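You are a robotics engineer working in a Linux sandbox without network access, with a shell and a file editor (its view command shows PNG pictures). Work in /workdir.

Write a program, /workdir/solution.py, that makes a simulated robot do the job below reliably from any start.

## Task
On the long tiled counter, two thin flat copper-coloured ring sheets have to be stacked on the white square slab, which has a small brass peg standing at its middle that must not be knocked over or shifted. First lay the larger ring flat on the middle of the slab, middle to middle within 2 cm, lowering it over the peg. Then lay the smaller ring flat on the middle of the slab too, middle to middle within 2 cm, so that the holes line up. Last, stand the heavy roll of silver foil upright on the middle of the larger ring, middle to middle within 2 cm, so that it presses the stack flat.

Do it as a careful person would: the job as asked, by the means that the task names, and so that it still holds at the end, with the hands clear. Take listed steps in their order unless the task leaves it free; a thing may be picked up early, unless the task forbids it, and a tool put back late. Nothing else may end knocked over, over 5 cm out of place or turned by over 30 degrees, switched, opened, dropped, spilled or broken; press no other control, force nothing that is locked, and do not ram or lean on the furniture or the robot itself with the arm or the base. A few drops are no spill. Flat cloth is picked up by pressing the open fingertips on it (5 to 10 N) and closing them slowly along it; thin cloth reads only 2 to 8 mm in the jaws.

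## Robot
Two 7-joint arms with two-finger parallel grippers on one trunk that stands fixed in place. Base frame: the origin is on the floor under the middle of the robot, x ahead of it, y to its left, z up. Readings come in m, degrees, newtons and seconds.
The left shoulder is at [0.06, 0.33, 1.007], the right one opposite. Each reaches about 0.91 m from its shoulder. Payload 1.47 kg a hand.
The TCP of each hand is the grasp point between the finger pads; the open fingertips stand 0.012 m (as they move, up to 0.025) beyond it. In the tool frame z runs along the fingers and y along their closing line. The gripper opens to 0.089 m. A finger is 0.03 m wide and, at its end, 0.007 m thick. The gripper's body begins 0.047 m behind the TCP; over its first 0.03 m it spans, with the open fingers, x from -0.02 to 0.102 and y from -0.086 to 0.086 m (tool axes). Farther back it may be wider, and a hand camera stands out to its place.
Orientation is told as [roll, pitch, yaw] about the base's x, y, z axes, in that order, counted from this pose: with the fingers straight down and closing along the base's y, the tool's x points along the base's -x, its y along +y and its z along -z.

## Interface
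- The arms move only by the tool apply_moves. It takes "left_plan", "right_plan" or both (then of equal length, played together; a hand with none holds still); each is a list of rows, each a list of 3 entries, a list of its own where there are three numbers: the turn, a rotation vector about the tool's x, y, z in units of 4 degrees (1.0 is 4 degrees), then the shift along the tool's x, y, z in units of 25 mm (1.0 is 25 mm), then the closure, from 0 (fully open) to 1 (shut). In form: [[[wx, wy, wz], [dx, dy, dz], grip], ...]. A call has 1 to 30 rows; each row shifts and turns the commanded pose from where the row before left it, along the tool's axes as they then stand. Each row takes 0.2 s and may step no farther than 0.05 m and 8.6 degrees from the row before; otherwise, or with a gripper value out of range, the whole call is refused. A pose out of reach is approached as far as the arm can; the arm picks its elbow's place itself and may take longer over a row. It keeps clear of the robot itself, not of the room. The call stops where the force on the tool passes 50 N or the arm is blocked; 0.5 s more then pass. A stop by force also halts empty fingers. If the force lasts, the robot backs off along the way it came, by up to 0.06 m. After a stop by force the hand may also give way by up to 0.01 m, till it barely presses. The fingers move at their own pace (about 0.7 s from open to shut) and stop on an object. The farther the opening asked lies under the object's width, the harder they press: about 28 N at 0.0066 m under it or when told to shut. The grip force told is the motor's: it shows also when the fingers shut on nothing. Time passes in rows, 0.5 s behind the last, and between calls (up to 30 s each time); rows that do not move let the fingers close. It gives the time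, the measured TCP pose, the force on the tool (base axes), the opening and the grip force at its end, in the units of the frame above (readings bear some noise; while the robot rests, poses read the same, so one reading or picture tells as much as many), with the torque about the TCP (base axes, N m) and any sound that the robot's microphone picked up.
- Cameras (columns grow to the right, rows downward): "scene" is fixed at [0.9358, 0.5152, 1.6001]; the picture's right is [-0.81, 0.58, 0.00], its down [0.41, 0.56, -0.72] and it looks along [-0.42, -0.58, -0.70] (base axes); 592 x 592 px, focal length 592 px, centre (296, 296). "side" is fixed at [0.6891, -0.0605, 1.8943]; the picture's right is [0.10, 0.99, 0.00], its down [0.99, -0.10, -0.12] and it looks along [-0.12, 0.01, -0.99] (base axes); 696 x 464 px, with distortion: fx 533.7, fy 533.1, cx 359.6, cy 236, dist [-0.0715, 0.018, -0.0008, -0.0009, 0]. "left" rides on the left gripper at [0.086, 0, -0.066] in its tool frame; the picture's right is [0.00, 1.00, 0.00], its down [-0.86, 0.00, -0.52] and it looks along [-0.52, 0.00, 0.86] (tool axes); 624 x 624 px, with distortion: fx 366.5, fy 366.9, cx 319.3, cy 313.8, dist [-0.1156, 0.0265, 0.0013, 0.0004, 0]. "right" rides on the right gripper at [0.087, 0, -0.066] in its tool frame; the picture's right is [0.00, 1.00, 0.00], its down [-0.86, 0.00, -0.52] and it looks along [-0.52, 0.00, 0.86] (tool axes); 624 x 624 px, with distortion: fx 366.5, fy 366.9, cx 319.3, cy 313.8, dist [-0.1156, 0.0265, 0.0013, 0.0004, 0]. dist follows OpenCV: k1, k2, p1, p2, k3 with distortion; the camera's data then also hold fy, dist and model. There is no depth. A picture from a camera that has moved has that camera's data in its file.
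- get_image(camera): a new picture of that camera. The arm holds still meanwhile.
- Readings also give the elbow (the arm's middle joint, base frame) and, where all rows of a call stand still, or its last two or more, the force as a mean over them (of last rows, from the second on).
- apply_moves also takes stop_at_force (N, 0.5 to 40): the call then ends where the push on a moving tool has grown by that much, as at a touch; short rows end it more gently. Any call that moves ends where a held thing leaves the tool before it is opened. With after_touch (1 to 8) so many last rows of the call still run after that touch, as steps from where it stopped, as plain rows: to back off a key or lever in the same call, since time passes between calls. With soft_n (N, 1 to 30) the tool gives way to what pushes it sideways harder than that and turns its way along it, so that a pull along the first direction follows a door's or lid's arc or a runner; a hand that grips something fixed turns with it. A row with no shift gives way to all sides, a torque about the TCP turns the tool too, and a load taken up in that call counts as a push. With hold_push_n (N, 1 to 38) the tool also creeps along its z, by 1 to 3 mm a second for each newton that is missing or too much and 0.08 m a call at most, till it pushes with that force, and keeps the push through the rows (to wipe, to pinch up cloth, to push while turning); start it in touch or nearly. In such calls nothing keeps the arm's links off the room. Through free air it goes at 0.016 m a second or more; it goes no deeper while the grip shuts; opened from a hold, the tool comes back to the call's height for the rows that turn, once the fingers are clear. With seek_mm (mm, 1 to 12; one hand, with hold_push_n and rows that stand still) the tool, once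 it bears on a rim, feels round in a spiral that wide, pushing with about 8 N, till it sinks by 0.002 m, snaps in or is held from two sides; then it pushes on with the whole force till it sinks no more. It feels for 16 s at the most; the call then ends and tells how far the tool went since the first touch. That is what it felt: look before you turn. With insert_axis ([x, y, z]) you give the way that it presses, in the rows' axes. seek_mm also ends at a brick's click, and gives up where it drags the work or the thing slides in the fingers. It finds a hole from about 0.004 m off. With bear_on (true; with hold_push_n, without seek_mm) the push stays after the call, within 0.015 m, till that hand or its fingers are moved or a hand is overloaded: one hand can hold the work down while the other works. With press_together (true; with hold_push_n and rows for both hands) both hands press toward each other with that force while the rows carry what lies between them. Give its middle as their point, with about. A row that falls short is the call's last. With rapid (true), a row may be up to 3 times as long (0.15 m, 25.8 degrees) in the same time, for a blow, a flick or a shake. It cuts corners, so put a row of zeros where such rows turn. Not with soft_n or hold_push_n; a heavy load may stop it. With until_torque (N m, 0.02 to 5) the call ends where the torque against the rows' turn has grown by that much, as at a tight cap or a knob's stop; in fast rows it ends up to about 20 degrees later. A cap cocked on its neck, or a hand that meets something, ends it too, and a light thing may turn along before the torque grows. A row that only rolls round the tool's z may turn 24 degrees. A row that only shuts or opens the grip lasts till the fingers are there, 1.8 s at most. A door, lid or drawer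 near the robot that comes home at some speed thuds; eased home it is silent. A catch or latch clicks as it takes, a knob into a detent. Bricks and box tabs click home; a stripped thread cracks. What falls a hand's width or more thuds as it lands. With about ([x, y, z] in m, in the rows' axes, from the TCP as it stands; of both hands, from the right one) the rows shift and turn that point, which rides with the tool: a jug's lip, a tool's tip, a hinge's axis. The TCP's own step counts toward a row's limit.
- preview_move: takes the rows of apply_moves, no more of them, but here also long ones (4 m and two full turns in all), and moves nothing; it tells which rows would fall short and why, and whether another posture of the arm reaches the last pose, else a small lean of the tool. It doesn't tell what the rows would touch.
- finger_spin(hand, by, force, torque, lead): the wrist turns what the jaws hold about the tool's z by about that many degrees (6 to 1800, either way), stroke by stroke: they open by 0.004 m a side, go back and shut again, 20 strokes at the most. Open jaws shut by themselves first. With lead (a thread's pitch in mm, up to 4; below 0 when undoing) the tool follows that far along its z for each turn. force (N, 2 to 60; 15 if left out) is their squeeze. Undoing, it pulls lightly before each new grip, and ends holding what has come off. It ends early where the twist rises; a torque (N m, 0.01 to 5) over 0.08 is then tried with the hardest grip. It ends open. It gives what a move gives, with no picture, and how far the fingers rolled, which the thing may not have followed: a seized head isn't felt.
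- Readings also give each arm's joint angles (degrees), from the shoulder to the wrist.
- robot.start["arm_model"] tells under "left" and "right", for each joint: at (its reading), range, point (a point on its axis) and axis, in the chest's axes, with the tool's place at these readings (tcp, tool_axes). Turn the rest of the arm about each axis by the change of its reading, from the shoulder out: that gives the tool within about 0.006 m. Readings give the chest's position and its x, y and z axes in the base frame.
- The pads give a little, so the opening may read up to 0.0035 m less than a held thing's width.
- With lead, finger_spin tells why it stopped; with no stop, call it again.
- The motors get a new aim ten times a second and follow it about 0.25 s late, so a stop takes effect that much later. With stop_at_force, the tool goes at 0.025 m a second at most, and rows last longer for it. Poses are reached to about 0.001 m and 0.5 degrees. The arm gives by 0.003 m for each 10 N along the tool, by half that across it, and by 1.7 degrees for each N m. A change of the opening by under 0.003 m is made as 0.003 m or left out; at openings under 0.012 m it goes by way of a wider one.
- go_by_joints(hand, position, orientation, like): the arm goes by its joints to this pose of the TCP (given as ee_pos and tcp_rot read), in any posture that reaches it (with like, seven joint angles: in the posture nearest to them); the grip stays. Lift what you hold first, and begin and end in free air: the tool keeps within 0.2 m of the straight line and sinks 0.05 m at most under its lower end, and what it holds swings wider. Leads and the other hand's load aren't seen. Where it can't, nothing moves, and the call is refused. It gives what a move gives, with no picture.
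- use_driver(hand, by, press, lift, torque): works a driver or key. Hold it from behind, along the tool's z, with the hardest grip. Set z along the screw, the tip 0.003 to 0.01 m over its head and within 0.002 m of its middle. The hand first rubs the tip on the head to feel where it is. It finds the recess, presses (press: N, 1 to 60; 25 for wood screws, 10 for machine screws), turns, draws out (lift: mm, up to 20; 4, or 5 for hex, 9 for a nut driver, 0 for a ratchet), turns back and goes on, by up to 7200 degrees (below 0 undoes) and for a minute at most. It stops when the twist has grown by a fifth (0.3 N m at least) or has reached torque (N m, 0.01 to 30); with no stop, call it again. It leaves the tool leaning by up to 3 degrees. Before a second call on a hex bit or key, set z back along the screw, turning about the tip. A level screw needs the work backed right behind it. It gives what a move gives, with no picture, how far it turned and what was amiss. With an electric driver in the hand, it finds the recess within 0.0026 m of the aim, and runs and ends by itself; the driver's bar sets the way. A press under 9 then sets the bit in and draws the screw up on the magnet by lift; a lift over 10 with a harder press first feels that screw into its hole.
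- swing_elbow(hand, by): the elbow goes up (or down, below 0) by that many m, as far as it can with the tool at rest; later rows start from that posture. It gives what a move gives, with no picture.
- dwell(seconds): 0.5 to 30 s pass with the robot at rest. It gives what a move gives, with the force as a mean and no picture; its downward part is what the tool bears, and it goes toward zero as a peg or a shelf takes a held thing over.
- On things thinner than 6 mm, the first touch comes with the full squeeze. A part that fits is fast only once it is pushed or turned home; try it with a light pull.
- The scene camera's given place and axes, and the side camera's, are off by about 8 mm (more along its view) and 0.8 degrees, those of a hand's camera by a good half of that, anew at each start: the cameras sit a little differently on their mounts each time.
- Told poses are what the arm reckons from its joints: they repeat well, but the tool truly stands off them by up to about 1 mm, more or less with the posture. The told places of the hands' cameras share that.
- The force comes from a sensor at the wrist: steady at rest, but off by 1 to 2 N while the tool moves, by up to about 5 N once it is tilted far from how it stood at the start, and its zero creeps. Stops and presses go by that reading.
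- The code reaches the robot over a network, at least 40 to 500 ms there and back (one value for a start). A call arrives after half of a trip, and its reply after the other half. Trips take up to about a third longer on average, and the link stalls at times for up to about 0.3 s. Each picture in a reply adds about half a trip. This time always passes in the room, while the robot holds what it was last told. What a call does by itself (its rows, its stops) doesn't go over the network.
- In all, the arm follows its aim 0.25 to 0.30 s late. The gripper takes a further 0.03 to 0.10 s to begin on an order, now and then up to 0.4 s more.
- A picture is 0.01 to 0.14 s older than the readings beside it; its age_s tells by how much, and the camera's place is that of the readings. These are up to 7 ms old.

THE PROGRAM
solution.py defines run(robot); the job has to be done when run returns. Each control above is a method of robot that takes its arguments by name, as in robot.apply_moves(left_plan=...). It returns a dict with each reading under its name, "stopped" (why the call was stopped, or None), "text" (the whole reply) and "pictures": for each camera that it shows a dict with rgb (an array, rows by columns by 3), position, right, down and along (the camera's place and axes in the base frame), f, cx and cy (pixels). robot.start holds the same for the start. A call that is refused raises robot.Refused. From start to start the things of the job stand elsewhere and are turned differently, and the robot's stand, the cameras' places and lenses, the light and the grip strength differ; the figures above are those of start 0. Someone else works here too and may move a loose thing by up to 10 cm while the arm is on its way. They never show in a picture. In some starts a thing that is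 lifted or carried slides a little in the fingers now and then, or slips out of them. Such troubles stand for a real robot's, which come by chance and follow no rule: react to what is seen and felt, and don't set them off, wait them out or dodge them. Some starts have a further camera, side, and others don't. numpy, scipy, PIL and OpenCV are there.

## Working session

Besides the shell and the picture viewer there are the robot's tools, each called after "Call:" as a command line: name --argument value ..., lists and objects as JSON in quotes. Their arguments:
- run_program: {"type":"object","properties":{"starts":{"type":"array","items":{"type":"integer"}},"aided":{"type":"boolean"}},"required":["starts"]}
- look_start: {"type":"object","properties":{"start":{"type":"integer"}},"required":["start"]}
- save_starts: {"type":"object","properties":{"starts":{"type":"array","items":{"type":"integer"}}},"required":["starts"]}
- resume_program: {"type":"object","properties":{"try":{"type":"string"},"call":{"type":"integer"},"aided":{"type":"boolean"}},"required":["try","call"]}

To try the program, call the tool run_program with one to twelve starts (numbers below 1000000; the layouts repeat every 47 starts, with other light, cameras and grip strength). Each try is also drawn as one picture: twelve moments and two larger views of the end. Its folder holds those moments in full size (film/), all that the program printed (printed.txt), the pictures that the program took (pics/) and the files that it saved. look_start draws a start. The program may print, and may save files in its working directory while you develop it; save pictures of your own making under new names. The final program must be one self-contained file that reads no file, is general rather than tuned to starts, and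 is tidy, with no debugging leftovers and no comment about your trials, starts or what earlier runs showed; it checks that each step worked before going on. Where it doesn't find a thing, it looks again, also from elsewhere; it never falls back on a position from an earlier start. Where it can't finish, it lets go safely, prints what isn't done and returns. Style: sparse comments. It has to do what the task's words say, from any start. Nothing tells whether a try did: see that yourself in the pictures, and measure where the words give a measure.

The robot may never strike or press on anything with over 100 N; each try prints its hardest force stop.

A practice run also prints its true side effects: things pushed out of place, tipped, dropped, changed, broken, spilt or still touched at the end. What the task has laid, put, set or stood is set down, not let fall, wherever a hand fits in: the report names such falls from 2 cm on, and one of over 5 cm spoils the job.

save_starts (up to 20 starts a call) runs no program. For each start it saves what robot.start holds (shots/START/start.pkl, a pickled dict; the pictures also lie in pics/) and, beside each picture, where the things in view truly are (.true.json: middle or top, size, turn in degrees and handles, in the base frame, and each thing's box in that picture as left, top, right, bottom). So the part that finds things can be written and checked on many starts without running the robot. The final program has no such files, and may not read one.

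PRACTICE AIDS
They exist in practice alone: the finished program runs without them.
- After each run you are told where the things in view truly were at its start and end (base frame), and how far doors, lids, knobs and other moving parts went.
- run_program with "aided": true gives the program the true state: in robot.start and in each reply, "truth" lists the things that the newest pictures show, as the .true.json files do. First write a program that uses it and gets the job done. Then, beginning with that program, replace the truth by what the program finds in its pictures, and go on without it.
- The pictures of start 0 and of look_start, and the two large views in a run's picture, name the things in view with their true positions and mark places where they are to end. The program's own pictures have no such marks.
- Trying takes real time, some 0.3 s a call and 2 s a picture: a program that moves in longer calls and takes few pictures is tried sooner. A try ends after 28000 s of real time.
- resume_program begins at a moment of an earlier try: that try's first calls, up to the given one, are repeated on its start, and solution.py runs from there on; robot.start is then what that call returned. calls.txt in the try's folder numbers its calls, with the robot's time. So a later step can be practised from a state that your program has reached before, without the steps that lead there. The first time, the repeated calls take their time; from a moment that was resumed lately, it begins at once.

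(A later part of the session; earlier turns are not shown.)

Call:
run_program --starts '[180,181,182,183,184,185,186,187,188,189,190,191]'

```text
start 180: the program ran to its end; ended at 219 s after 113 calls; force stops 0; side effects: none; picture: runs/065_start180/film.png
truly, at the start (base frame, m): large bath ring middle [0.791, 0.334, 0.891], turned 63.0 degrees; ointment slab middle [0.73, 0.153, 0.896], turned -90.0 degrees; small bath ring middle [0.749, -0.149, 0.891], turned 3.0 degrees; foil roll middle [0.538, -0.214, 0.922], turned 124.0 degrees; brass weight middle [0.73, 0.153, 0.912], turned 180.0 degrees
truly, at the end (base frame, m): large bath ring middle [0.724, 0.156, 0.903], turned 32.0 degrees; ointment slab middle [0.73, 0.153, 0.896], turned -90.0 degrees; small bath ring middle [0.73, 0.154, 0.906], turned 81.0 degrees; foil roll middle [0.731, 0.151, 0.94], turned 146.0 degrees; brass weight middle [0.73, 0.153, 0.912], turned 180.0 degrees
Both rings and the roll are stacked over the peg.

start 181: the program ran to its end; ended at 211 s after 95 calls; force stops 0; side effects: none; picture: runs/065_start181/film.png
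truly, at the start (base frame, m): large bath ring middle [0.674, 0.222, 0.891], turned 7.0 degrees; ointment slab middle [0.68, -0.013, 0.896], turned -90.0 degrees; small bath ring middle [0.764, -0.194, 0.891], turned -76.0 degrees; foil roll middle [0.485, -0.312, 0.922], turned -32.0 degrees; brass weight middle [0.68, -0.013, 0.912], turned 180.0 degrees
truly, at the end (base frame, m): large bath ring middle [0.672, -0.012, 0.903], turned 2.0 degrees; ointment slab middle [0.68, -0.013, 0.896], turned -90.0 degrees; small bath ring middle [0.68, -0.015, 0.906], turned -50.0 degrees; foil roll middle [0.681, -0.013, 0.94], turned -23.0 degrees; brass weight middle [0.68, -0.013, 0.912], turned 180.0 degrees
Both rings and the roll are stacked over the peg.

start 182: the program ran to its end; ended at 198 s after 110 calls; force stops 0; side effects: none; picture: runs/065_start182/film.png
truly, at the start (base frame, m): large bath ring middle [0.675, 0.439, 0.891], turned -67.0 degrees; ointment slab middle [0.68, 0.147, 0.896], turned -90.0 degrees; small bath ring middle [0.727, -0.041, 0.891], turned 85.0 degrees; foil roll middle [0.594, -0.235, 0.922], turned 107.0 degrees; brass weight middle [0.68, 0.147, 0.912], turned 180.0 degrees
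truly, at the end (base frame, m): large bath ring middle [0.673, 0.149, 0.903], turned -93.0 degrees; ointment slab middle [0.68, 0.147, 0.896], turned -90.0 degrees; small bath ring middle [0.68, 0.147, 0.906], turned -156.0 degrees; foil roll middle [0.681, 0.145, 0.94], turned 130.0 degrees; brass weight middle [0.68, 0.147, 0.912], turned 180.0 degrees
Both rings and the roll are stacked over the peg.

start 183: the program ran to its end; ended at 197 s after 109 calls; force stops 0; side effects: none; picture: runs/065_start183/film.png
truly, at the start (base frame, m): large bath ring middle [0.794, 0.383, 0.891], turned 107.0 degrees; ointment slab middle [0.68, 0.157, 0.896], turned -90.0 degrees; small bath ring middle [0.669, -0.096, 0.891], turned -57.0 degrees; foil roll middle [0.47, -0.124, 0.922], turned 63.0 degrees; brass weight middle [0.68, 0.157, 0.912], turned 180.0 degrees
truly, at the end (base frame, m): large bath ring middle [0.672, 0.161, 0.903], turned 69.0 degrees; ointment slab middle [0.68, 0.157, 0.896], turned -90.0 degrees; small bath ring middle [0.68, 0.156, 0.906], turned 36.0 degrees; foil roll middle [0.68, 0.155, 0.94], turned 79.0 degrees; brass weight middle [0.68, 0.157, 0.912], turned 180.0 degrees
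small ring: it has been moved
Both rings and the roll are stacked over the peg.

start 184: the program ran to its end; ended at 224 s after 112 calls; force stops 0; side effects: none; picture: runs/065_start184/film.png
truly, at the start (base frame, m): large bath ring middle [0.458, 0.212, 0.891], turned -63.0 degrees; ointment slab middle [0.68, 0.132, 0.896], turned -90.0 degrees; small bath ring middle [0.797, -0.107, 0.891], turned -170.0 degrees; foil roll middle [0.581, -0.23, 0.922], turned 144.0 degrees; brass weight middle [0.68, 0.132, 0.912], turned -180.0 degrees
truly, at the end (base frame, m): large bath ring middle [0.673, 0.128, 0.903], turned -19.0 degrees; ointment slab middle [0.68, 0.132, 0.896], turned -90.0 degrees; small bath ring middle [0.681, 0.131, 0.906], turned -49.0 degrees; foil roll middle [0.683, 0.129, 0.94], turned 163.0 degrees; brass weight middle [0.68, 0.132, 0.912], turned 180.0 degrees
Both rings and the roll are stacked over the peg.

start 185: the program ran to its end; ended at 195 s after 90 calls; force stops 0; side effects: none; picture: runs/065_start185/film.png
truly, at the start (base frame, m): large bath ring middle [0.461, 0.147, 0.891], turned 75.0 degrees; ointment slab middle [0.68, 0.026, 0.896], turned -90.0 degrees; small bath ring middle [0.58, -0.252, 0.891], turned -71.0 degrees; foil roll middle [0.708, -0.314, 0.922], turned -21.0 degrees; brass weight middle [0.68, 0.026, 0.912], turned 180.0 degrees
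truly, at the end (base frame, m): large bath ring middle [0.675, 0.02, 0.903], turned 71.0 degrees; ointment slab middle [0.68, 0.026, 0.896], turned -90.0 degrees; small bath ring middle [0.679, 0.024, 0.906], turned -163.0 degrees; foil roll middle [0.679, 0.026, 0.94], turned -3.0 degrees; brass weight middle [0.68, 0.026, 0.912], turned 180.0 degrees
small ring: it has been moved
Both rings and the roll are stacked over the peg.

start 186: the program ran to its end; ended at 157 s after 82 calls; force stops 0; side effects: none; picture: runs/065_start186/film.png
truly, at the start (base frame, m): large bath ring middle [0.654, 0.052, 0.891], turned 67.0 degrees; ointment slab middle [0.68, -0.174, 0.896], turned -90.0 degrees; small bath ring middle [0.523, -0.369, 0.891], turned -84.0 degrees; foil roll middle [0.506, -0.547, 0.922], turned -123.0 degrees; brass weight middle [0.68, -0.174, 0.912], turned -180.0 degrees
truly, at the end (base frame, m): large bath ring middle [0.673, -0.175, 0.903], turned 33.0 degrees; ointment slab middle [0.68, -0.174, 0.896], turned -90.0 degrees; small bath ring middle [0.68, -0.174, 0.906], turned -50.0 degrees; foil roll middle [0.68, -0.175, 0.94], turned -114.0 degrees; brass weight middle [0.68, -0.174, 0.912], turned -180.0 degrees
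Both rings and the roll are stacked over the peg.

start 187: the program ran to its end; ended at 210 s after 106 calls; force stops 0; side effects: none; picture: runs/065_start187/film.png
truly, at the start (base frame, m): large bath ring middle [0.92, 0.207, 0.891], turned 128.0 degrees; ointment slab middle [0.73, 0.01, 0.896], turned -90.0 degrees; small bath ring middle [0.885, -0.196, 0.891], turned 116.0 degrees; foil roll middle [0.527, -0.067, 0.922], turned 14.0 degrees; brass weight middle [0.73, 0.01, 0.912], turned 180.0 degrees
truly, at the end (base frame, m): large bath ring middle [0.722, 0.012, 0.903], turned 118.0 degrees; ointment slab middle [0.73, 0.01, 0.896], turned -90.0 degrees; small bath ring middle [0.729, 0.01, 0.906], turned 149.0 degrees; foil roll middle [0.729, 0.009, 0.94], turned 16.0 degrees; brass weight middle [0.73, 0.01, 0.912], turned 180.0 degrees
Both rings and the roll are stacked over the peg.

start 188: the program ran to its end; ended at 372 s after 193 calls; force stops 0; side effects: large bath ring was let fall 3 cm into its place; picture: runs/065_start188/film.png
truly, at the start (base frame, m): large bath ring middle [0.556, 0.162, 0.891], turned -67.0 degrees; ointment slab middle [0.776, 0.05, 0.896], turned -90.0 degrees; small bath ring middle [0.798, -0.204, 0.891], turned -97.0 degrees; foil roll middle [0.604, -0.216, 0.922], turned -43.0 degrees; brass weight middle [0.776, 0.05, 0.912], turned 180.0 degrees
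truly, at the end (base frame, m): large bath ring middle [0.771, 0.04, 0.903], turned -87.0 degrees; ointment slab middle [0.776, 0.05, 0.896], turned -90.0 degrees; small bath ring middle [0.775, 0.049, 0.906], turned -79.0 degrees; foil roll middle [0.775, 0.05, 0.94], turned -35.0 degrees; brass weight middle [0.776, 0.05, 0.912], turned 180.0 degrees
large ring: it slipped out of the fingers
large ring: it slipped out of the fingers
small ring: it slipped out of the fingers
small ring: it slipped out of the fingers
small ring: it slipped out of the fingers
Both rings and the roll are stacked over the peg.

start 189: the program ran to its end; ended at 189 s after 92 calls; force stops 0; side effects: none; picture: runs/065_start189/film.png
truly, at the start (base frame, m): large bath ring middle [0.603, 0.183, 0.891], turned -42.0 degrees; ointment slab middle [0.68, -0.091, 0.896], turned -90.0 degrees; small bath ring middle [0.766, -0.289, 0.891], turned 11.0 degrees; foil roll middle [0.52, -0.315, 0.922], turned 119.0 degrees; brass weight middle [0.68, -0.091, 0.912], turned 180.0 degrees
truly, at the end (base frame, m): large bath ring middle [0.673, -0.088, 0.903], turned -51.0 degrees; ointment slab middle [0.68, -0.091, 0.896], turned -90.0 degrees; small bath ring middle [0.68, -0.091, 0.906], turned 96.0 degrees; foil roll middle [0.68, -0.091, 0.94], turned 107.0 degrees; brass weight middle [0.68, -0.091, 0.912], turned 180.0 degrees
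Both rings and the roll are stacked over the peg.

start 190: the program ran to its end; ended at 182 s after 98 calls; force stops 0; side effects: none; picture: runs/065_start190/film.png
truly, at the start (base frame, m): large bath ring middle [0.685, 0.282, 0.891], turned -76.0 degrees; ointment slab middle [0.68, 0.061, 0.896], turned -90.0 degrees; small bath ring middle [0.773, -0.108, 0.891], turned -115.0 degrees; foil roll middle [0.694, -0.258, 0.922], turned -21.0 degrees; brass weight middle [0.68, 0.061, 0.912], turned 180.0 degrees
truly, at the end (base frame, m): large bath ring middle [0.672, 0.062, 0.903], turned -80.0 degrees; ointment slab middle [0.68, 0.061, 0.896], turned -90.0 degrees; small bath ring middle [0.681, 0.061, 0.906], turned -31.0 degrees; foil roll middle [0.681, 0.058, 0.94], turned -6.0 degrees; brass weight middle [0.68, 0.061, 0.912], turned 180.0 degrees
Both rings and the roll are stacked over the peg.

start 191: the program ran to its end; ended at 163 s after 93 calls; force stops 0; side effects: none; picture: runs/065_start191/film.png
truly, at the start (base frame, m): large bath ring middle [0.695, 0.379, 0.891], turned -28.0 degrees; ointment slab middle [0.68, 0.163, 0.896], turned -90.0 degrees; small bath ring middle [0.724, -0.096, 0.891], turned 76.0 degrees; foil roll middle [0.463, -0.181, 0.922], turned 13.0 degrees; brass weight middle [0.68, 0.163, 0.912], turned 180.0 degrees
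truly, at the end (base frame, m): large bath ring middle [0.672, 0.165, 0.903], turned -51.0 degrees; ointment slab middle [0.68, 0.163, 0.896], turned -90.0 degrees; small bath ring middle [0.68, 0.162, 0.906], turned 172.0 degrees; foil roll middle [0.681, 0.162, 0.94], turned 36.0 degrees; brass weight middle [0.68, 0.163, 0.912], turned 180.0 degrees
Both rings and the roll are stacked over the peg.
```

View /workdir/runs/065_start188/film.png

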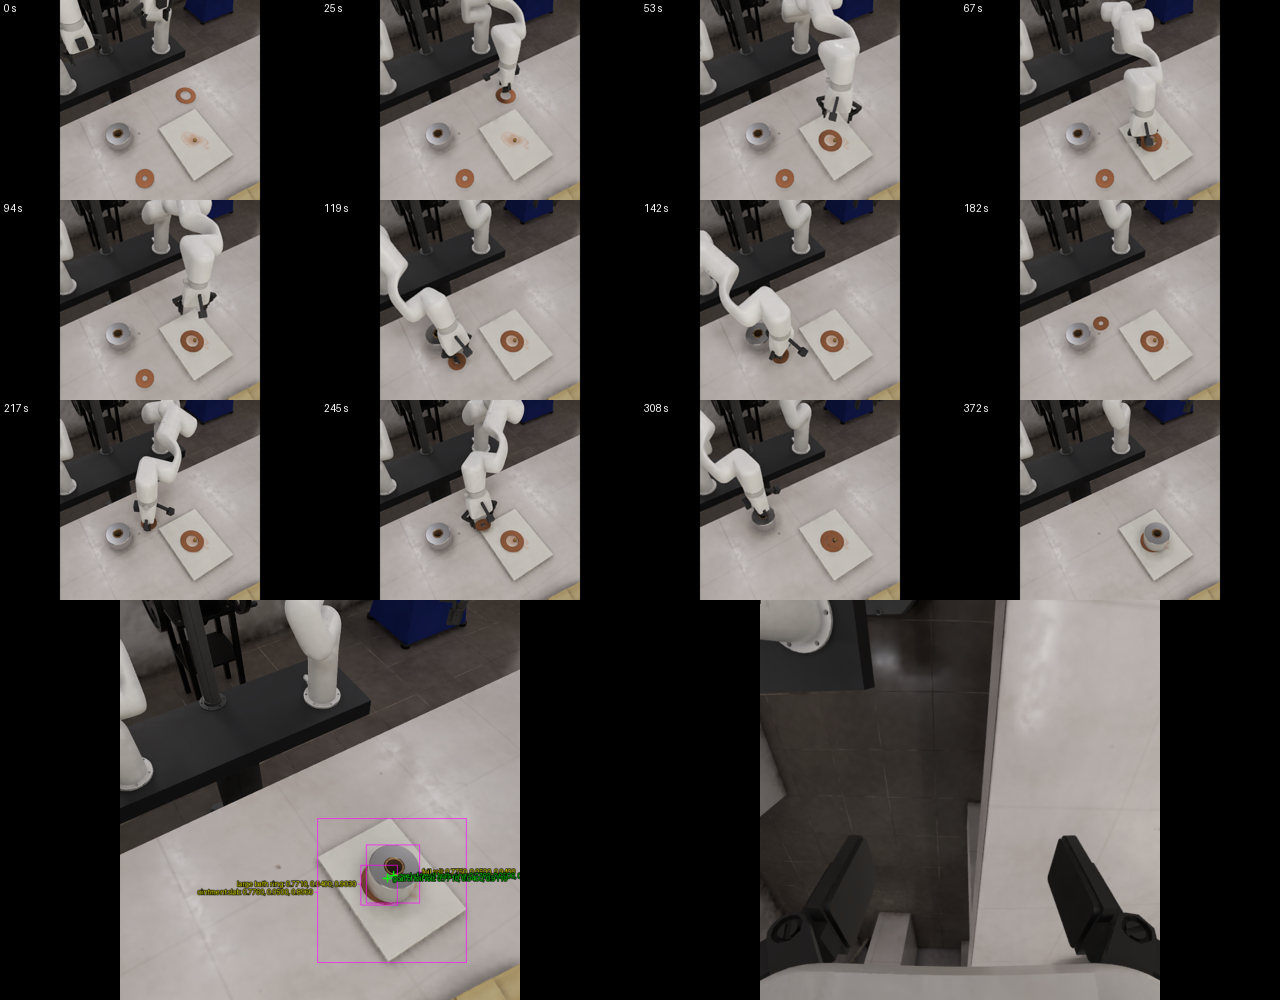

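```bash
cd /workdir; cat runs/065_start188/printed.txt; grep -n -i -E "left the tool|stopped" runs/065_start188/calls.txt | cut -c1-200 | head -20; head -5 runs/065_start188/calls.txt | cut -c1-200
```

```text
large ring: it slipped out of the fingers
large ring: it slipped out of the fingers
small ring: it slipped out of the fingers
small ring: it slipped out of the fingers
small ring: it slipped out of the fingers
Both rings and the roll are stacked over the peg.
1 5.7 s apply_moves
2 7.8 s go_by_joints
3 13.1 s apply_moves
4 13.3 s get_image
5 17.2 s apply_moves
```

Call:
run_program --starts '[192,193,194,195,196,197,198,199,200,201,202,203]'

```text
start 192: the program ran to its end; ended at 242 s after 123 calls; force stops 0; side effects: none; picture: runs/066_start192/film.png
truly, at the start (base frame, m): large bath ring middle [0.584, 0.33, 0.891], turned 57.0 degrees; ointment slab middle [0.73, 0.126, 0.896], turned -90.0 degrees; small bath ring middle [0.542, -0.101, 0.891], turned 77.0 degrees; foil roll middle [0.597, -0.238, 0.922], turned 155.0 degrees; brass weight middle [0.73, 0.126, 0.912], turned 180.0 degrees
truly, at the end (base frame, m): large bath ring middle [0.723, 0.126, 0.903], turned 54.0 degrees; ointment slab middle [0.73, 0.126, 0.896], turned -90.0 degrees; small bath ring middle [0.73, 0.125, 0.906], turned 82.0 degrees; foil roll middle [0.73, 0.127, 0.94], turned 141.0 degrees; brass weight middle [0.73, 0.126, 0.912], turned 180.0 degrees
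foil roll: it has been moved
Both rings and the roll are stacked over the peg.

start 193: the program ran to its end; ended at 295 s after 131 calls; force stops 0; side effects: none; picture: runs/066_start193/film.png
truly, at the start (base frame, m): large bath ring middle [0.563, 0.321, 0.891], turned -5.0 degrees; ointment slab middle [0.73, 0.119, 0.896], turned -90.0 degrees; small bath ring middle [0.724, -0.148, 0.891], turned 119.0 degrees; foil roll middle [0.527, -0.308, 0.922], turned -132.0 degrees; brass weight middle [0.73, 0.119, 0.912], turned 180.0 degrees
truly, at the end (base frame, m): large bath ring middle [0.722, 0.119, 0.903], turned -5.0 degrees; ointment slab middle [0.73, 0.119, 0.896], turned -90.0 degrees; small bath ring middle [0.729, 0.119, 0.906], turned 150.0 degrees; foil roll middle [0.73, 0.117, 0.94], turned -113.0 degrees; brass weight middle [0.73, 0.119, 0.912], turned 180.0 degrees
large ring: it has been moved
Both rings and the roll are stacked over the peg.

start 194: the program ran to its end; ended at 176 s after 95 calls; force stops 0; side effects: none; picture: runs/066_start194/film.png
truly, at the start (base frame, m): large bath ring middle [0.647, 0.398, 0.891], turned -33.0 degrees; ointment slab middle [0.68, 0.172, 0.896], turned -90.0 degrees; small bath ring middle [0.739, -0.002, 0.891], turned -4.0 degrees; foil roll middle [0.526, -0.143, 0.922], turned 115.0 degrees; brass weight middle [0.68, 0.172, 0.912], turned 180.0 degrees
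truly, at the end (base frame, m): large bath ring middle [0.672, 0.172, 0.903], turned -40.0 degrees; ointment slab middle [0.68, 0.172, 0.896], turned -90.0 degrees; small bath ring middle [0.68, 0.17, 0.906], turned 117.0 degrees; foil roll middle [0.68, 0.173, 0.94], turned 130.0 degrees; brass weight middle [0.68, 0.172, 0.912], turned 180.0 degrees
Both rings and the roll are stacked over the peg.

start 195: the program ran to its end; ended at 189 s after 90 calls; force stops 0; side effects: none; picture: runs/066_start195/film.png
truly, at the start (base frame, m): large bath ring middle [0.483, 0.113, 0.891], turned 103.0 degrees; ointment slab middle [0.68, -0.074, 0.896], turned -90.0 degrees; small bath ring middle [0.637, -0.328, 0.891], turned -46.0 degrees; foil roll middle [0.623, -0.45, 0.922], turned -8.0 degrees; brass weight middle [0.68, -0.074, 0.912], turned 180.0 degrees
truly, at the end (base frame, m): large bath ring middle [0.673, -0.078, 0.903], turned 101.0 degrees; ointment slab middle [0.68, -0.074, 0.896], turned -90.0 degrees; small bath ring middle [0.68, -0.074, 0.906], turned -45.0 degrees; foil roll middle [0.682, -0.076, 0.94], turned -2.0 degrees; brass weight middle [0.68, -0.074, 0.912], turned 180.0 degrees
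large ring: it has been moved
Both rings and the roll are stacked over the peg.

start 196: the program ran to its end; ended at 190 s after 96 calls; force stops 0; side effects: none; picture: runs/066_start196/film.png
truly, at the start (base frame, m): large bath ring middle [0.595, 0.336, 0.891], turned -21.0 degrees; ointment slab middle [0.68, 0.148, 0.896], turned -90.0 degrees; small bath ring middle [0.64, -0.157, 0.891], turned 46.0 degrees; foil roll middle [0.466, -0.11, 0.922], turned -4.0 degrees; brass weight middle [0.68, 0.148, 0.912], turned 180.0 degrees
truly, at the end (base frame, m): large bath ring middle [0.672, 0.148, 0.903], turned -22.0 degrees; ointment slab middle [0.68, 0.148, 0.896], turned -90.0 degrees; small bath ring middle [0.68, 0.147, 0.906], turned 84.0 degrees; foil roll middle [0.68, 0.143, 0.94], turned 14.0 degrees; brass weight middle [0.68, 0.148, 0.912], turned 180.0 degrees
Both rings and the roll are stacked over the peg.

start 197: the program ran to its end; ended at 153 s after 88 calls; force stops 0; side effects: none; picture: runs/066_start197/film.png
truly, at the start (base frame, m): large bath ring middle [0.555, 0.401, 0.891], turned 135.0 degrees; ointment slab middle [0.68, 0.202, 0.896], turned -90.0 degrees; small bath ring middle [0.699, 0.006, 0.891], turned 26.0 degrees; foil roll middle [0.488, -0.006, 0.922], turned -136.0 degrees; brass weight middle [0.68, 0.202, 0.912], turned 180.0 degrees
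truly, at the end (base frame, m): large bath ring middle [0.673, 0.201, 0.903], turned 130.0 degrees; ointment slab middle [0.68, 0.202, 0.896], turned -90.0 degrees; small bath ring middle [0.68, 0.202, 0.906], turned 122.0 degrees; foil roll middle [0.681, 0.202, 0.94], turned -126.0 degrees; brass weight middle [0.68, 0.202, 0.912], turned 180.0 degrees
Both rings and the roll are stacked over the peg.

start 198: the program ran to its end; ended at 323 s after 160 calls; force stops 0; side effects: none; picture: runs/066_start198/film.png
truly, at the start (base frame, m): large bath ring middle [0.466, 0.169, 0.891], turned -63.0 degrees; ointment slab middle [0.68, 0.021, 0.896], turned -90.0 degrees; small bath ring middle [0.692, -0.202, 0.891], turned 7.0 degrees; foil roll middle [0.511, -0.263, 0.922], turned 118.0 degrees; brass weight middle [0.68, 0.021, 0.912], turned 180.0 degrees
truly, at the end (base frame, m): large bath ring middle [0.681, 0.028, 0.903], turned -82.0 degrees; ointment slab middle [0.68, 0.021, 0.896], turned -90.0 degrees; small bath ring middle [0.679, 0.021, 0.906], turned -57.0 degrees; foil roll middle [0.679, 0.02, 0.94], turned 130.0 degrees; brass weight middle [0.68, 0.021, 0.912], turned 180.0 degrees
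large ring: it has been moved
large ring: it slipped out of the fingers
large ring: it slipped out of the fingers
small ring: it slipped out of the fingers
small ring: it slipped out of the fingers
Both rings and the roll are stacked over the peg.

start 199: the program ran to its end; ended at 243 s after 137 calls; force stops 0; side effects: none; picture: runs/066_start199/film.png
truly, at the start (base frame, m): large bath ring middle [0.704, 0.194, 0.891], turned -86.0 degrees; ointment slab middle [0.68, -0.081, 0.896], turned -90.0 degrees; small bath ring middle [0.766, -0.249, 0.891], turned -45.0 degrees; foil roll middle [0.694, -0.394, 0.922], turned -158.0 degrees; brass weight middle [0.68, -0.081, 0.912], turned 180.0 degrees
truly, at the end (base frame, m): large bath ring middle [0.672, -0.081, 0.903], turned -106.0 degrees; ointment slab middle [0.68, -0.081, 0.896], turned -90.0 degrees; small bath ring middle [0.68, -0.081, 0.906], turned 0.0 degrees; foil roll middle [0.682, -0.081, 0.94], turned -166.0 degrees; brass weight middle [0.68, -0.081, 0.912], turned 180.0 degrees
large ring: it slipped out of the fingers
foil roll: it has sagged in the fingers
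foil roll: it slipped out of the fingers
Both rings and the roll are stacked over the peg.

start 200: the program ran to its end; ended at 187 s after 106 calls; force stops 0; side effects: none; picture: runs/066_start200/film.png
truly, at the start (base frame, m): large bath ring middle [0.82, 0.182, 0.891], turned -117.0 degrees; ointment slab middle [0.68, -0.06, 0.896], turned -90.0 degrees; small bath ring middle [0.728, -0.305, 0.891], turned 162.0 degrees; foil roll middle [0.524, -0.297, 0.922], turned 98.0 degrees; brass weight middle [0.68, -0.06, 0.912], turned 180.0 degrees
truly, at the end (base frame, m): large bath ring middle [0.673, -0.058, 0.903], turned -141.0 degrees; ointment slab middle [0.68, -0.06, 0.896], turned -90.0 degrees; small bath ring middle [0.68, -0.061, 0.906], turned -99.0 degrees; foil roll middle [0.681, -0.061, 0.94], turned 88.0 degrees; brass weight middle [0.68, -0.06, 0.912], turned 180.0 degrees
small ring: it slipped out of the fingers
Both rings and the roll are stacked over the peg.

start 201: the program ran to its end; ended at 238 s after 139 calls; force stops 0; side effects: none; picture: runs/066_start201/film.png
truly, at the start (base frame, m): large bath ring middle [0.807, 0.401, 0.891], turned 47.0 degrees; ointment slab middle [0.68, 0.213, 0.896], turned -90.0 degrees; small bath ring middle [0.651, -0.06, 0.891], turned 158.0 degrees; foil roll middle [0.478, -0.212, 0.922], turned 176.0 degrees; brass weight middle [0.68, 0.213, 0.912], turned -180.0 degrees
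truly, at the end (base frame, m): large bath ring middle [0.675, 0.218, 0.903], turned -28.0 degrees; ointment slab middle [0.68, 0.213, 0.896], turned -90.0 degrees; small bath ring middle [0.68, 0.214, 0.906], turned -114.0 degrees; foil roll middle [0.681, 0.211, 0.94], turned -160.0 degrees; brass weight middle [0.68, 0.213, 0.912], turned -180.0 degrees
large ring: it slipped out of the fingers
foil roll: it has sagged in the fingers
Both rings and the roll are stacked over the peg.

start 202: the program ran to its end; ended at 211 s after 97 calls; force stops 0; side effects: none; picture: runs/066_start202/film.png
truly, at the start (base frame, m): large bath ring middle [0.698, 0.248, 0.891], turned -119.0 degrees; ointment slab middle [0.679, 0.05, 0.896], turned -90.0 degrees; small bath ring middle [0.793, -0.238, 0.891], turned 9.0 degrees; foil roll middle [0.659, -0.175, 0.922], turned 88.0 degrees; brass weight middle [0.679, 0.05, 0.912], turned 180.0 degrees
truly, at the end (base frame, m): large bath ring middle [0.672, 0.052, 0.903], turned -142.0 degrees; ointment slab middle [0.679, 0.05, 0.896], turned -90.0 degrees; small bath ring middle [0.678, 0.05, 0.906], turned 54.0 degrees; foil roll middle [0.677, 0.051, 0.94], turned 94.0 degrees; brass weight middle [0.679, 0.05, 0.912], turned 180.0 degrees
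large ring: it has been moved
Both rings and the roll are stacked over the peg.

start 203: the program ran to its end; ended at 271 s after 138 calls; force stops 0; side effects: none; picture: runs/066_start203/film.png
truly, at the start (base frame, m): large bath ring middle [0.757, 0.338, 0.891], turned -153.0 degrees; ointment slab middle [0.68, 0.147, 0.896], turned -90.0 degrees; small bath ring middle [0.705, -0.14, 0.891], turned 133.0 degrees; foil roll middle [0.485, -0.111, 0.922], turned 17.0 degrees; brass weight middle [0.68, 0.147, 0.912], turned -180.0 degrees
truly, at the end (base frame, m): large bath ring middle [0.673, 0.152, 0.903], turned 151.0 degrees; ointment slab middle [0.68, 0.147, 0.896], turned -90.0 degrees; small bath ring middle [0.681, 0.147, 0.906], turned -173.0 degrees; foil roll middle [0.679, 0.146, 0.94], turned 25.0 degrees; brass weight middle [0.68, 0.147, 0.912], turned 180.0 degrees
large ring: it slipped out of the fingers
small ring: it slipped out of the fingers
foil roll: cannot see how it lies in the fingers
Both rings and the roll are stacked over the peg.
```

Call:
run_program --starts '[204,205,206,207,208,209,210,211,212,213,214,215]'

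```text
start 204: the program ran to its end; ended at 270 s after 140 calls; force stops 0; side effects: none; picture: runs/067_start204/film.png
truly, at the start (base frame, m): large bath ring middle [0.564, 0.267, 0.891], turned -38.0 degrees; ointment slab middle [0.764, 0.05, 0.896], turned -90.0 degrees; small bath ring middle [0.73, -0.186, 0.891], turned 143.0 degrees; foil roll middle [0.57, -0.181, 0.922], turned 87.0 degrees; brass weight middle [0.764, 0.05, 0.912], turned 180.0 degrees
truly, at the end (base frame, m): large bath ring middle [0.755, 0.052, 0.903], turned -55.0 degrees; ointment slab middle [0.764, 0.05, 0.896], turned -90.0 degrees; small bath ring middle [0.763, 0.051, 0.906], turned -159.0 degrees; foil roll middle [0.761, 0.049, 0.94], turned 103.0 degrees; brass weight middle [0.764, 0.05, 0.912], turned 180.0 degrees
large ring: it slipped out of the fingers
small ring: it slipped out of the fingers
Both rings and the roll are stacked over the peg.

start 205: the program ran to its end; ended at 203 s after 93 calls; force stops 0; side effects: none; picture: runs/067_start205/film.png
truly, at the start (base frame, m): large bath ring middle [0.743, 0.056, 0.891], turned 0.0 degrees; ointment slab middle [0.68, -0.136, 0.896], turned -90.0 degrees; small bath ring middle [0.497, -0.19, 0.891], turned -179.0 degrees; foil roll middle [0.549, -0.485, 0.922], turned -81.0 degrees; brass weight middle [0.68, -0.136, 0.912], turned -180.0 degrees
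truly, at the end (base frame, m): large bath ring middle [0.674, -0.135, 0.903], turned -52.0 degrees; ointment slab middle [0.68, -0.136, 0.896], turned -90.0 degrees; small bath ring middle [0.68, -0.136, 0.906], turned 180.0 degrees; foil roll middle [0.681, -0.135, 0.94], turned -79.0 degrees; brass weight middle [0.68, -0.136, 0.912], turned 180.0 degrees
Both rings and the roll are stacked over the peg.

start 206: the program ran to its end; ended at 206 s after 113 calls; force stops 0; side effects: none; picture: runs/067_start206/film.png
truly, at the start (base frame, m): large bath ring middle [0.882, 0.424, 0.891], turned -140.0 degrees; ointment slab middle [0.73, 0.188, 0.896], turned -90.0 degrees; small bath ring middle [0.71, -0.002, 0.891], turned 180.0 degrees; foil roll middle [0.507, -0.112, 0.922], turned 71.0 degrees; brass weight middle [0.73, 0.188, 0.912], turned 180.0 degrees
truly, at the end (base frame, m): large bath ring middle [0.723, 0.191, 0.903], turned -171.0 degrees; ointment slab middle [0.73, 0.188, 0.896], turned -90.0 degrees; small bath ring middle [0.727, 0.19, 0.906], turned -114.0 degrees; foil roll middle [0.73, 0.188, 0.94], turned 72.0 degrees; brass weight middle [0.729, 0.189, 0.912], turned 179.0 degrees
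small ring: it has been moved
small ring: it slipped out of the fingers
Both rings and the roll are stacked over the peg.

start 207: the program ran to its end; ended at 182 s after 102 calls; force stops 0; side effects: none; picture: runs/067_start207/film.png
truly, at the start (base frame, m): large bath ring middle [0.637, 0.109, 0.891], turned 131.0 degrees; ointment slab middle [0.68, -0.094, 0.896], turned -90.0 degrees; small bath ring middle [0.876, -0.302, 0.891], turned -123.0 degrees; foil roll middle [0.597, -0.422, 0.922], turned -99.0 degrees; brass weight middle [0.68, -0.094, 0.912], turned 180.0 degrees
truly, at the end (base frame, m): large bath ring middle [0.672, -0.096, 0.903], turned 97.0 degrees; ointment slab middle [0.68, -0.094, 0.896], turned -90.0 degrees; small bath ring middle [0.681, -0.095, 0.906], turned -32.0 degrees; foil roll middle [0.681, -0.094, 0.94], turned -94.0 degrees; brass weight middle [0.68, -0.094, 0.912], turned 180.0 degrees
foil roll: the fingers did not get hold of it
Both rings and the roll are stacked over the peg.

start 208: the program ran to its end; ended at 162 s after 83 calls; force stops 0; side effects: none; picture: runs/067_start208/film.png
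truly, at the start (base frame, m): large bath ring middle [0.61, 0.499, 0.891], turned 144.0 degrees; ointment slab middle [0.68, 0.198, 0.896], turned -90.0 degrees; small bath ring middle [0.66, 0.008, 0.891], turned 180.0 degrees; foil roll middle [0.535, -0.056, 0.922], turned -107.0 degrees; brass weight middle [0.68, 0.198, 0.912], turned 180.0 degrees
truly, at the end (base frame, m): large bath ring middle [0.672, 0.198, 0.903], turned 139.0 degrees; ointment slab middle [0.68, 0.198, 0.896], turned -90.0 degrees; small bath ring middle [0.68, 0.198, 0.906], turned -102.0 degrees; foil roll middle [0.68, 0.197, 0.94], turned -94.0 degrees; brass weight middle [0.68, 0.198, 0.912], turned 180.0 degrees
large ring: it has been moved
Both rings and the roll are stacked over the peg.

start 209: the program ran to its end; ended at 263 s after 152 calls; force stops 0; side effects: none; picture: runs/067_start209/film.png
truly, at the start (base frame, m): large bath ring middle [0.481, 0.414, 0.891], turned 122.0 degrees; ointment slab middle [0.68, 0.192, 0.896], turned -90.0 degrees; small bath ring middle [0.66, 0.002, 0.891], turned -180.0 degrees; foil roll middle [0.653, -0.145, 0.922], turned -101.0 degrees; brass weight middle [0.68, 0.192, 0.912], turned -180.0 degrees
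truly, at the end (base frame, m): large bath ring middle [0.672, 0.189, 0.903], turned 121.0 degrees; ointment slab middle [0.68, 0.192, 0.896], turned -90.0 degrees; small bath ring middle [0.681, 0.193, 0.906], turned -64.0 degrees; foil roll middle [0.682, 0.19, 0.94], turned -98.0 degrees; brass weight middle [0.68, 0.192, 0.912], turned -180.0 degrees
large ring: it has been moved
small ring: it slipped out of the fingers
small ring: it slipped out of the fingers
foil roll: it slipped out of the fingers
Both rings and the roll are stacked over the peg.

start 210: the program ran to its end; ended at 140 s after 80 calls; force stops 0; side effects: none; picture: runs/067_start210/film.png
truly, at the start (base frame, m): large bath ring middle [0.681, 0.227, 0.891], turned -74.0 degrees; ointment slab middle [0.62, 0.05, 0.896], turned -90.0 degrees; small bath ring middle [0.467, -0.129, 0.891], turned -107.0 degrees; foil roll middle [0.506, -0.281, 0.922], turned -165.0 degrees; brass weight middle [0.62, 0.05, 0.912], turned 180.0 degrees
truly, at the end (base frame, m): large bath ring middle [0.612, 0.053, 0.903], turned -92.0 degrees; ointment slab middle [0.62, 0.05, 0.896], turned -90.0 degrees; small bath ring middle [0.62, 0.05, 0.906], turned -114.0 degrees; foil roll middle [0.621, 0.049, 0.94], turned -168.0 degrees; brass weight middle [0.62, 0.05, 0.912], turned 180.0 degrees
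Both rings and the roll are stacked over the peg.

start 211: the program ran to its end; ended at 168 s after 84 calls; force stops 0; side effects: none; picture: runs/067_start211/film.png
truly, at the start (base frame, m): large bath ring middle [0.6, 0.182, 0.891], turned 165.0 degrees; ointment slab middle [0.68, -0.084, 0.896], turned -90.0 degrees; small bath ring middle [0.668, -0.299, 0.891], turned 71.0 degrees; foil roll middle [0.515, -0.346, 0.922], turned 136.0 degrees; brass weight middle [0.68, -0.084, 0.912], turned 180.0 degrees
truly, at the end (base frame, m): large bath ring middle [0.671, -0.081, 0.903], turned 155.0 degrees; ointment slab middle [0.68, -0.084, 0.896], turned -90.0 degrees; small bath ring middle [0.68, -0.084, 0.906], turned 134.0 degrees; foil roll middle [0.681, -0.087, 0.94], turned 130.0 degrees; brass weight middle [0.68, -0.084, 0.912], turned 180.0 degrees
Both rings and the roll are stacked over the peg.

start 212: the program ran to its end; ended at 229 s after 116 calls; force stops 0; side effects: none; picture: runs/067_start212/film.png
truly, at the start (base frame, m): large bath ring middle [0.51, 0.428, 0.891], turned -67.0 degrees; ointment slab middle [0.68, 0.238, 0.896], turned -90.0 degrees; small bath ring middle [0.66, 0.048, 0.891], turned -180.0 degrees; foil roll middle [0.677, -0.113, 0.922], turned 36.0 degrees; brass weight middle [0.68, 0.238, 0.912], turned -180.0 degrees
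truly, at the end (base frame, m): large bath ring middle [0.673, 0.238, 0.903], turned -74.0 degrees; ointment slab middle [0.68, 0.238, 0.896], turned -90.0 degrees; small bath ring middle [0.679, 0.237, 0.906], turned -121.0 degrees; foil roll middle [0.682, 0.237, 0.94], turned 68.0 degrees; brass weight middle [0.68, 0.238, 0.912], turned -180.0 degrees
small ring: it has been moved
foil roll: it has sagged in the fingers
Both rings and the roll are stacked over the peg.

start 213: the program ran to its end; ended at 174 s after 104 calls; force stops 0; side effects: none; picture: runs/067_start213/film.png
truly, at the start (base frame, m): large bath ring middle [0.806, 0.428, 0.891], turned -11.0 degrees; ointment slab middle [0.73, 0.239, 0.896], turned -90.0 degrees; small bath ring middle [0.71, 0.049, 0.891], turned 180.0 degrees; foil roll middle [0.548, -0.099, 0.922], turned 46.0 degrees; brass weight middle [0.73, 0.239, 0.912], turned 180.0 degrees
truly, at the end (base frame, m): large bath ring middle [0.724, 0.241, 0.903], turned -38.0 degrees; ointment slab middle [0.73, 0.239, 0.896], turned -90.0 degrees; small bath ring middle [0.729, 0.239, 0.906], turned -106.0 degrees; foil roll middle [0.732, 0.236, 0.94], turned 62.0 degrees; brass weight middle [0.73, 0.239, 0.912], turned 180.0 degrees
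Both rings and the roll are stacked over the peg.

start 214: the program ran to its end; ended at 250 s after 128 calls; force stops 0; side effects: none; picture: runs/067_start214/film.png
truly, at the start (base frame, m): large bath ring middle [0.753, 0.143, 0.891], turned 176.0 degrees; ointment slab middle [0.68, -0.079, 0.896], turned -90.0 degrees; small bath ring middle [0.826, -0.33, 0.891], turned -135.0 degrees; foil roll middle [0.503, -0.324, 0.922], turned 142.0 degrees; brass weight middle [0.68, -0.079, 0.912], turned 180.0 degrees
truly, at the end (base frame, m): large bath ring middle [0.672, -0.076, 0.903], turned 157.0 degrees; ointment slab middle [0.68, -0.079, 0.896], turned -90.0 degrees; small bath ring middle [0.681, -0.079, 0.906], turned -76.0 degrees; foil roll middle [0.682, -0.081, 0.94], turned 133.0 degrees; brass weight middle [0.68, -0.079, 0.912], turned 180.0 degrees
large ring: it has been moved
small ring: it slipped out of the fingers
Both rings and the roll are stacked over the peg.

start 215: the program ran to its end; ended at 219 s after 108 calls; force stops 0; side effects: none; picture: runs/067_start215/film.png
truly, at the start (base frame, m): large bath ring middle [0.458, 0.327, 0.891], turned 163.0 degrees; ointment slab middle [0.68, 0.174, 0.896], turned -90.0 degrees; small bath ring middle [0.629, -0.008, 0.891], turned 101.0 degrees; foil roll middle [0.496, -0.252, 0.922], turned 122.0 degrees; brass weight middle [0.68, 0.174, 0.912], turned 180.0 degrees
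truly, at the end (base frame, m): large bath ring middle [0.672, 0.17, 0.903], turned 174.0 degrees; ointment slab middle [0.68, 0.174, 0.896], turned -90.0 degrees; small bath ring middle [0.679, 0.173, 0.906], turned 178.0 degrees; foil roll middle [0.681, 0.172, 0.94], turned 112.0 degrees; brass weight middle [0.68, 0.174, 0.912], turned 180.0 degrees
foil roll: it slipped out of the fingers
Both rings and the roll are stacked over the peg.
```

Call:
run_program --starts '[216,217,218,219,220,221,222,223,224,225,226,227]'

```text
start 216: the program ran to its end; ended at 317 s after 134 calls; force stops 0; side effects: none; picture: runs/068_start216/film.png
truly, at the start (base frame, m): large bath ring middle [0.929, 0.304, 0.891], turned 147.0 degrees; ointment slab middle [0.781, 0.1, 0.896], turned -90.0 degrees; small bath ring middle [0.824, -0.087, 0.891], turned 147.0 degrees; foil roll middle [0.628, -0.282, 0.922], turned 64.0 degrees; brass weight middle [0.781, 0.1, 0.912], turned 180.0 degrees
truly, at the end (base frame, m): large bath ring middle [0.772, 0.1, 0.903], turned 134.0 degrees; ointment slab middle [0.781, 0.1, 0.896], turned -90.0 degrees; small bath ring middle [0.78, 0.101, 0.906], turned -165.0 degrees; foil roll middle [0.782, 0.101, 0.94], turned 82.0 degrees
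Both rings and the roll are stacked over the peg.

start 217: the program ran to its end; ended at 233 s after 116 calls; force stops 0; side effects: none; picture: runs/068_start217/film.png
truly, at the start (base frame, m): large bath ring middle [0.811, 0.454, 0.891], turned 105.0 degrees; ointment slab middle [0.73, 0.237, 0.896], turned -90.0 degrees; small bath ring middle [0.786, -0.016, 0.891], turned 54.0 degrees; foil roll middle [0.597, -0.08, 0.922], turned -21.0 degrees; brass weight middle [0.73, 0.237, 0.912], turned 180.0 degrees
truly, at the end (base frame, m): large bath ring middle [0.723, 0.238, 0.903], turned 88.0 degrees; ointment slab middle [0.73, 0.237, 0.896], turned -90.0 degrees; small bath ring middle [0.73, 0.236, 0.906], turned 120.0 degrees; foil roll middle [0.73, 0.235, 0.94], turned -6.0 degrees; brass weight middle [0.73, 0.237, 0.912], turned 180.0 degrees
large ring: it has been moved
Both rings and the roll are stacked over the peg.

start 218: the program ran to its end; ended at 259 s after 143 calls; force stops 0; side effects: none; picture: runs/068_start218/film.png
truly, at the start (base frame, m): large bath ring middle [0.835, 0.34, 0.891], turned -124.0 degrees; ointment slab middle [0.68, 0.1, 0.896], turned -90.0 degrees; small bath ring middle [0.75, -0.115, 0.891], turned 111.0 degrees; foil roll middle [0.484, -0.284, 0.922], turned 129.0 degrees; brass weight middle [0.68, 0.1, 0.912], turned 180.0 degrees
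truly, at the end (base frame, m): large bath ring middle [0.674, 0.103, 0.903], turned 165.0 degrees; ointment slab middle [0.68, 0.1, 0.896], turned -90.0 degrees; small bath ring middle [0.679, 0.099, 0.906], turned -163.0 degrees; foil roll middle [0.682, 0.099, 0.94], turned 151.0 degrees; brass weight middle [0.68, 0.1, 0.912], turned 180.0 degrees
large ring: it slipped out of the fingers
Both rings and the roll are stacked over the peg.

start 219: the program ran to its end; ended at 182 s after 96 calls; force stops 0; side effects: none; picture: runs/068_start219/film.png
truly, at the start (base frame, m): large bath ring middle [0.459, 0.375, 0.891], turned 34.0 degrees; ointment slab middle [0.68, 0.17, 0.896], turned -90.0 degrees; small bath ring middle [0.533, 0.006, 0.891], turned -10.0 degrees; foil roll middle [0.626, -0.131, 0.922], turned 154.0 degrees; brass weight middle [0.68, 0.17, 0.912], turned 180.0 degrees
truly, at the end (base frame, m): large bath ring middle [0.673, 0.167, 0.903], turned 44.0 degrees; ointment slab middle [0.68, 0.17, 0.896], turned -90.0 degrees; small bath ring middle [0.681, 0.17, 0.906], turned 114.0 degrees; foil roll middle [0.681, 0.17, 0.94], turned -175.0 degrees; brass weight middle [0.68, 0.17, 0.912], turned 180.0 degrees
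Both rings and the roll are stacked over the peg.

start 220: the program ran to its end; ended at 209 s after 116 calls; force stops 0; side effects: none; picture: runs/068_start220/film.png
truly, at the start (base frame, m): large bath ring middle [0.755, 0.196, 0.891], turned -87.0 degrees; ointment slab middle [0.68, -0.092, 0.896], turned -90.0 degrees; small bath ring middle [0.719, -0.302, 0.891], turned -76.0 degrees; foil roll middle [0.647, -0.451, 0.922], turned 68.0 degrees; brass weight middle [0.68, -0.092, 0.912], turned 180.0 degrees
truly, at the end (base frame, m): large bath ring middle [0.673, -0.089, 0.903], turned -151.0 degrees; ointment slab middle [0.68, -0.092, 0.896], turned -90.0 degrees; small bath ring middle [0.68, -0.093, 0.906], turned 3.0 degrees; foil roll middle [0.682, -0.094, 0.94], turned 64.0 degrees; brass weight middle [0.68, -0.092, 0.912], turned 180.0 degrees
large ring: it slipped out of the fingers
large ring: it slipped out of the fingers
Both rings and the roll are stacked over the peg.

start 221: the program ran to its end; ended at 264 s after 127 calls; force stops 0; side effects: none; picture: runs/068_start221/film.png
truly, at the start (base frame, m): large bath ring middle [0.561, 0.095, 0.891], turned 123.0 degrees; ointment slab middle [0.789, 0.0, 0.896], turned -90.0 degrees; small bath ring middle [0.914, -0.254, 0.891], turned 121.0 degrees; foil roll middle [0.695, -0.257, 0.922], turned -60.0 degrees; brass weight middle [0.789, 0.0, 0.912], turned 180.0 degrees
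truly, at the end (base frame, m): large bath ring middle [0.783, -0.005, 0.903], turned 120.0 degrees; ointment slab middle [0.789, 0.0, 0.896], turned -90.0 degrees; small bath ring middle [0.788, 0.0, 0.906], turned -170.0 degrees; foil roll middle [0.789, 0.001, 0.94], turned -53.0 degrees; brass weight middle [0.789, 0.0, 0.912], turned 180.0 degrees
large ring: it slipped out of the fingers
small ring: it slipped out of the fingers
Both rings and the roll are stacked over the peg.

start 222: the program ran to its end; ended at 220 s after 95 calls; force stops 0; side effects: none; picture: runs/068_start222/film.png
truly, at the start (base frame, m): large bath ring middle [0.617, 0.29, 0.891], turned -70.0 degrees; ointment slab middle [0.68, 0.054, 0.896], turned -90.0 degrees; small bath ring middle [0.776, -0.121, 0.891], turned -158.0 degrees; foil roll middle [0.544, -0.147, 0.922], turned 139.0 degrees; brass weight middle [0.68, 0.054, 0.912], turned 180.0 degrees
truly, at the end (base frame, m): large bath ring middle [0.673, 0.055, 0.903], turned -80.0 degrees; ointment slab middle [0.68, 0.054, 0.896], turned -90.0 degrees; small bath ring middle [0.68, 0.052, 0.906], turned -161.0 degrees; foil roll middle [0.681, 0.051, 0.94], turned 145.0 degrees; brass weight middle [0.68, 0.054, 0.912], turned 180.0 degrees
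large ring: it has been moved
Both rings and the roll are stacked over the peg.

start 223: the program ran to its end; ended at 166 s after 94 calls; force stops 0; side effects: none; picture: runs/068_start223/film.png
truly, at the start (base frame, m): large bath ring middle [0.755, 0.3, 0.891], turned -86.0 degrees; ointment slab middle [0.649, 0.05, 0.896], turned -90.0 degrees; small bath ring middle [0.69, -0.167, 0.891], turned 81.0 degrees; foil roll middle [0.569, -0.329, 0.922], turned 53.0 degrees; brass weight middle [0.649, 0.05, 0.912], turned 180.0 degrees
truly, at the end (base frame, m): large bath ring middle [0.643, 0.054, 0.903], turned -157.0 degrees; ointment slab middle [0.649, 0.05, 0.896], turned -90.0 degrees; small bath ring middle [0.649, 0.049, 0.906], turned 110.0 degrees; foil roll middle [0.648, 0.049, 0.94], turned 76.0 degrees; brass weight middle [0.649, 0.05, 0.912], turned 180.0 degrees
large ring: it slipped out of the fingers
Both rings and the roll are stacked over the peg.

start 224: the program ran to its end; ended at 279 s after 144 calls; force stops 0; side effects: none; picture: runs/068_start224/film.png
truly, at the start (base frame, m): large bath ring middle [0.68, 0.047, 0.891], turned 96.0 degrees; ointment slab middle [0.73, -0.124, 0.896], turned -90.0 degrees; small bath ring middle [0.854, -0.38, 0.891], turned 58.0 degrees; foil roll middle [0.503, -0.367, 0.922], turned -104.0 degrees; brass weight middle [0.73, -0.124, 0.912], turned 180.0 degrees
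truly, at the end (base frame, m): large bath ring middle [0.723, -0.126, 0.903], turned 83.0 degrees; ointment slab middle [0.73, -0.124, 0.896], turned -90.0 degrees; small bath ring middle [0.73, -0.124, 0.906], turned 95.0 degrees; foil roll middle [0.729, -0.124, 0.94], turned -80.0 degrees; brass weight middle [0.73, -0.124, 0.912], turned 180.0 degrees
large ring: it slipped out of the fingers
foil roll: the fingers did not get hold of it
Both rings and the roll are stacked over the peg.

start 225: the program ran to its end; ended at 185 s after 96 calls; force stops 0; side effects: none; picture: runs/068_start225/film.png
truly, at the start (base frame, m): large bath ring middle [0.653, 0.465, 0.891], turned 135.0 degrees; ointment slab middle [0.68, 0.161, 0.896], turned -90.0 degrees; small bath ring middle [0.66, -0.029, 0.891], turned 180.0 degrees; foil roll middle [0.58, -0.151, 0.922], turned -133.0 degrees; brass weight middle [0.68, 0.161, 0.912], turned 180.0 degrees
truly, at the end (base frame, m): large bath ring middle [0.672, 0.16, 0.903], turned 125.0 degrees; ointment slab middle [0.68, 0.161, 0.896], turned -90.0 degrees; small bath ring middle [0.68, 0.16, 0.906], turned -142.0 degrees; foil roll middle [0.681, 0.158, 0.94], turned -104.0 degrees; brass weight middle [0.68, 0.161, 0.912], turned 180.0 degrees
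Both rings and the roll are stacked over the peg.

start 226: the program ran to its end; ended at 219 s after 112 calls; force stops 0; side effects: none; picture: runs/068_start226/film.png
truly, at the start (base frame, m): large bath ring middle [0.727, 0.161, 0.891], turned 31.0 degrees; ointment slab middle [0.68, -0.117, 0.896], turned -90.0 degrees; small bath ring middle [0.634, -0.286, 0.891], turned -36.0 degrees; foil roll middle [0.465, -0.275, 0.922], turned 73.0 degrees; brass weight middle [0.68, -0.117, 0.912], turned 180.0 degrees
truly, at the end (base frame, m): large bath ring middle [0.672, -0.118, 0.903], turned 25.0 degrees; ointment slab middle [0.68, -0.117, 0.896], turned -90.0 degrees; small bath ring middle [0.679, -0.117, 0.906], turned -37.0 degrees; foil roll middle [0.681, -0.119, 0.94], turned 54.0 degrees; brass weight middle [0.68, -0.117, 0.912], turned 180.0 degrees
large ring: it slipped out of the fingers
Both rings and the roll are stacked over the peg.

start 227: the program ran to its end; ended at 224 s after 114 calls; force stops 0; side effects: none; picture: runs/068_start227/film.png
truly, at the start (base frame, m): large bath ring middle [0.791, 0.334, 0.891], turned 63.0 degrees; ointment slab middle [0.73, 0.153, 0.896], turned -90.0 degrees; small bath ring middle [0.749, -0.149, 0.891], turned 3.0 degrees; foil roll middle [0.538, -0.214, 0.922], turned 124.0 degrees; brass weight middle [0.73, 0.153, 0.912], turned 180.0 degrees
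truly, at the end (base frame, m): large bath ring middle [0.722, 0.152, 0.903], turned 36.0 degrees; ointment slab middle [0.73, 0.153, 0.896], turned -90.0 degrees; small bath ring middle [0.73, 0.153, 0.906], turned 62.0 degrees; foil roll middle [0.731, 0.15, 0.94], turned 145.0 degrees; brass weight middle [0.73, 0.153, 0.912], turned 180.0 degrees
Both rings and the roll are stacked over the peg.
```

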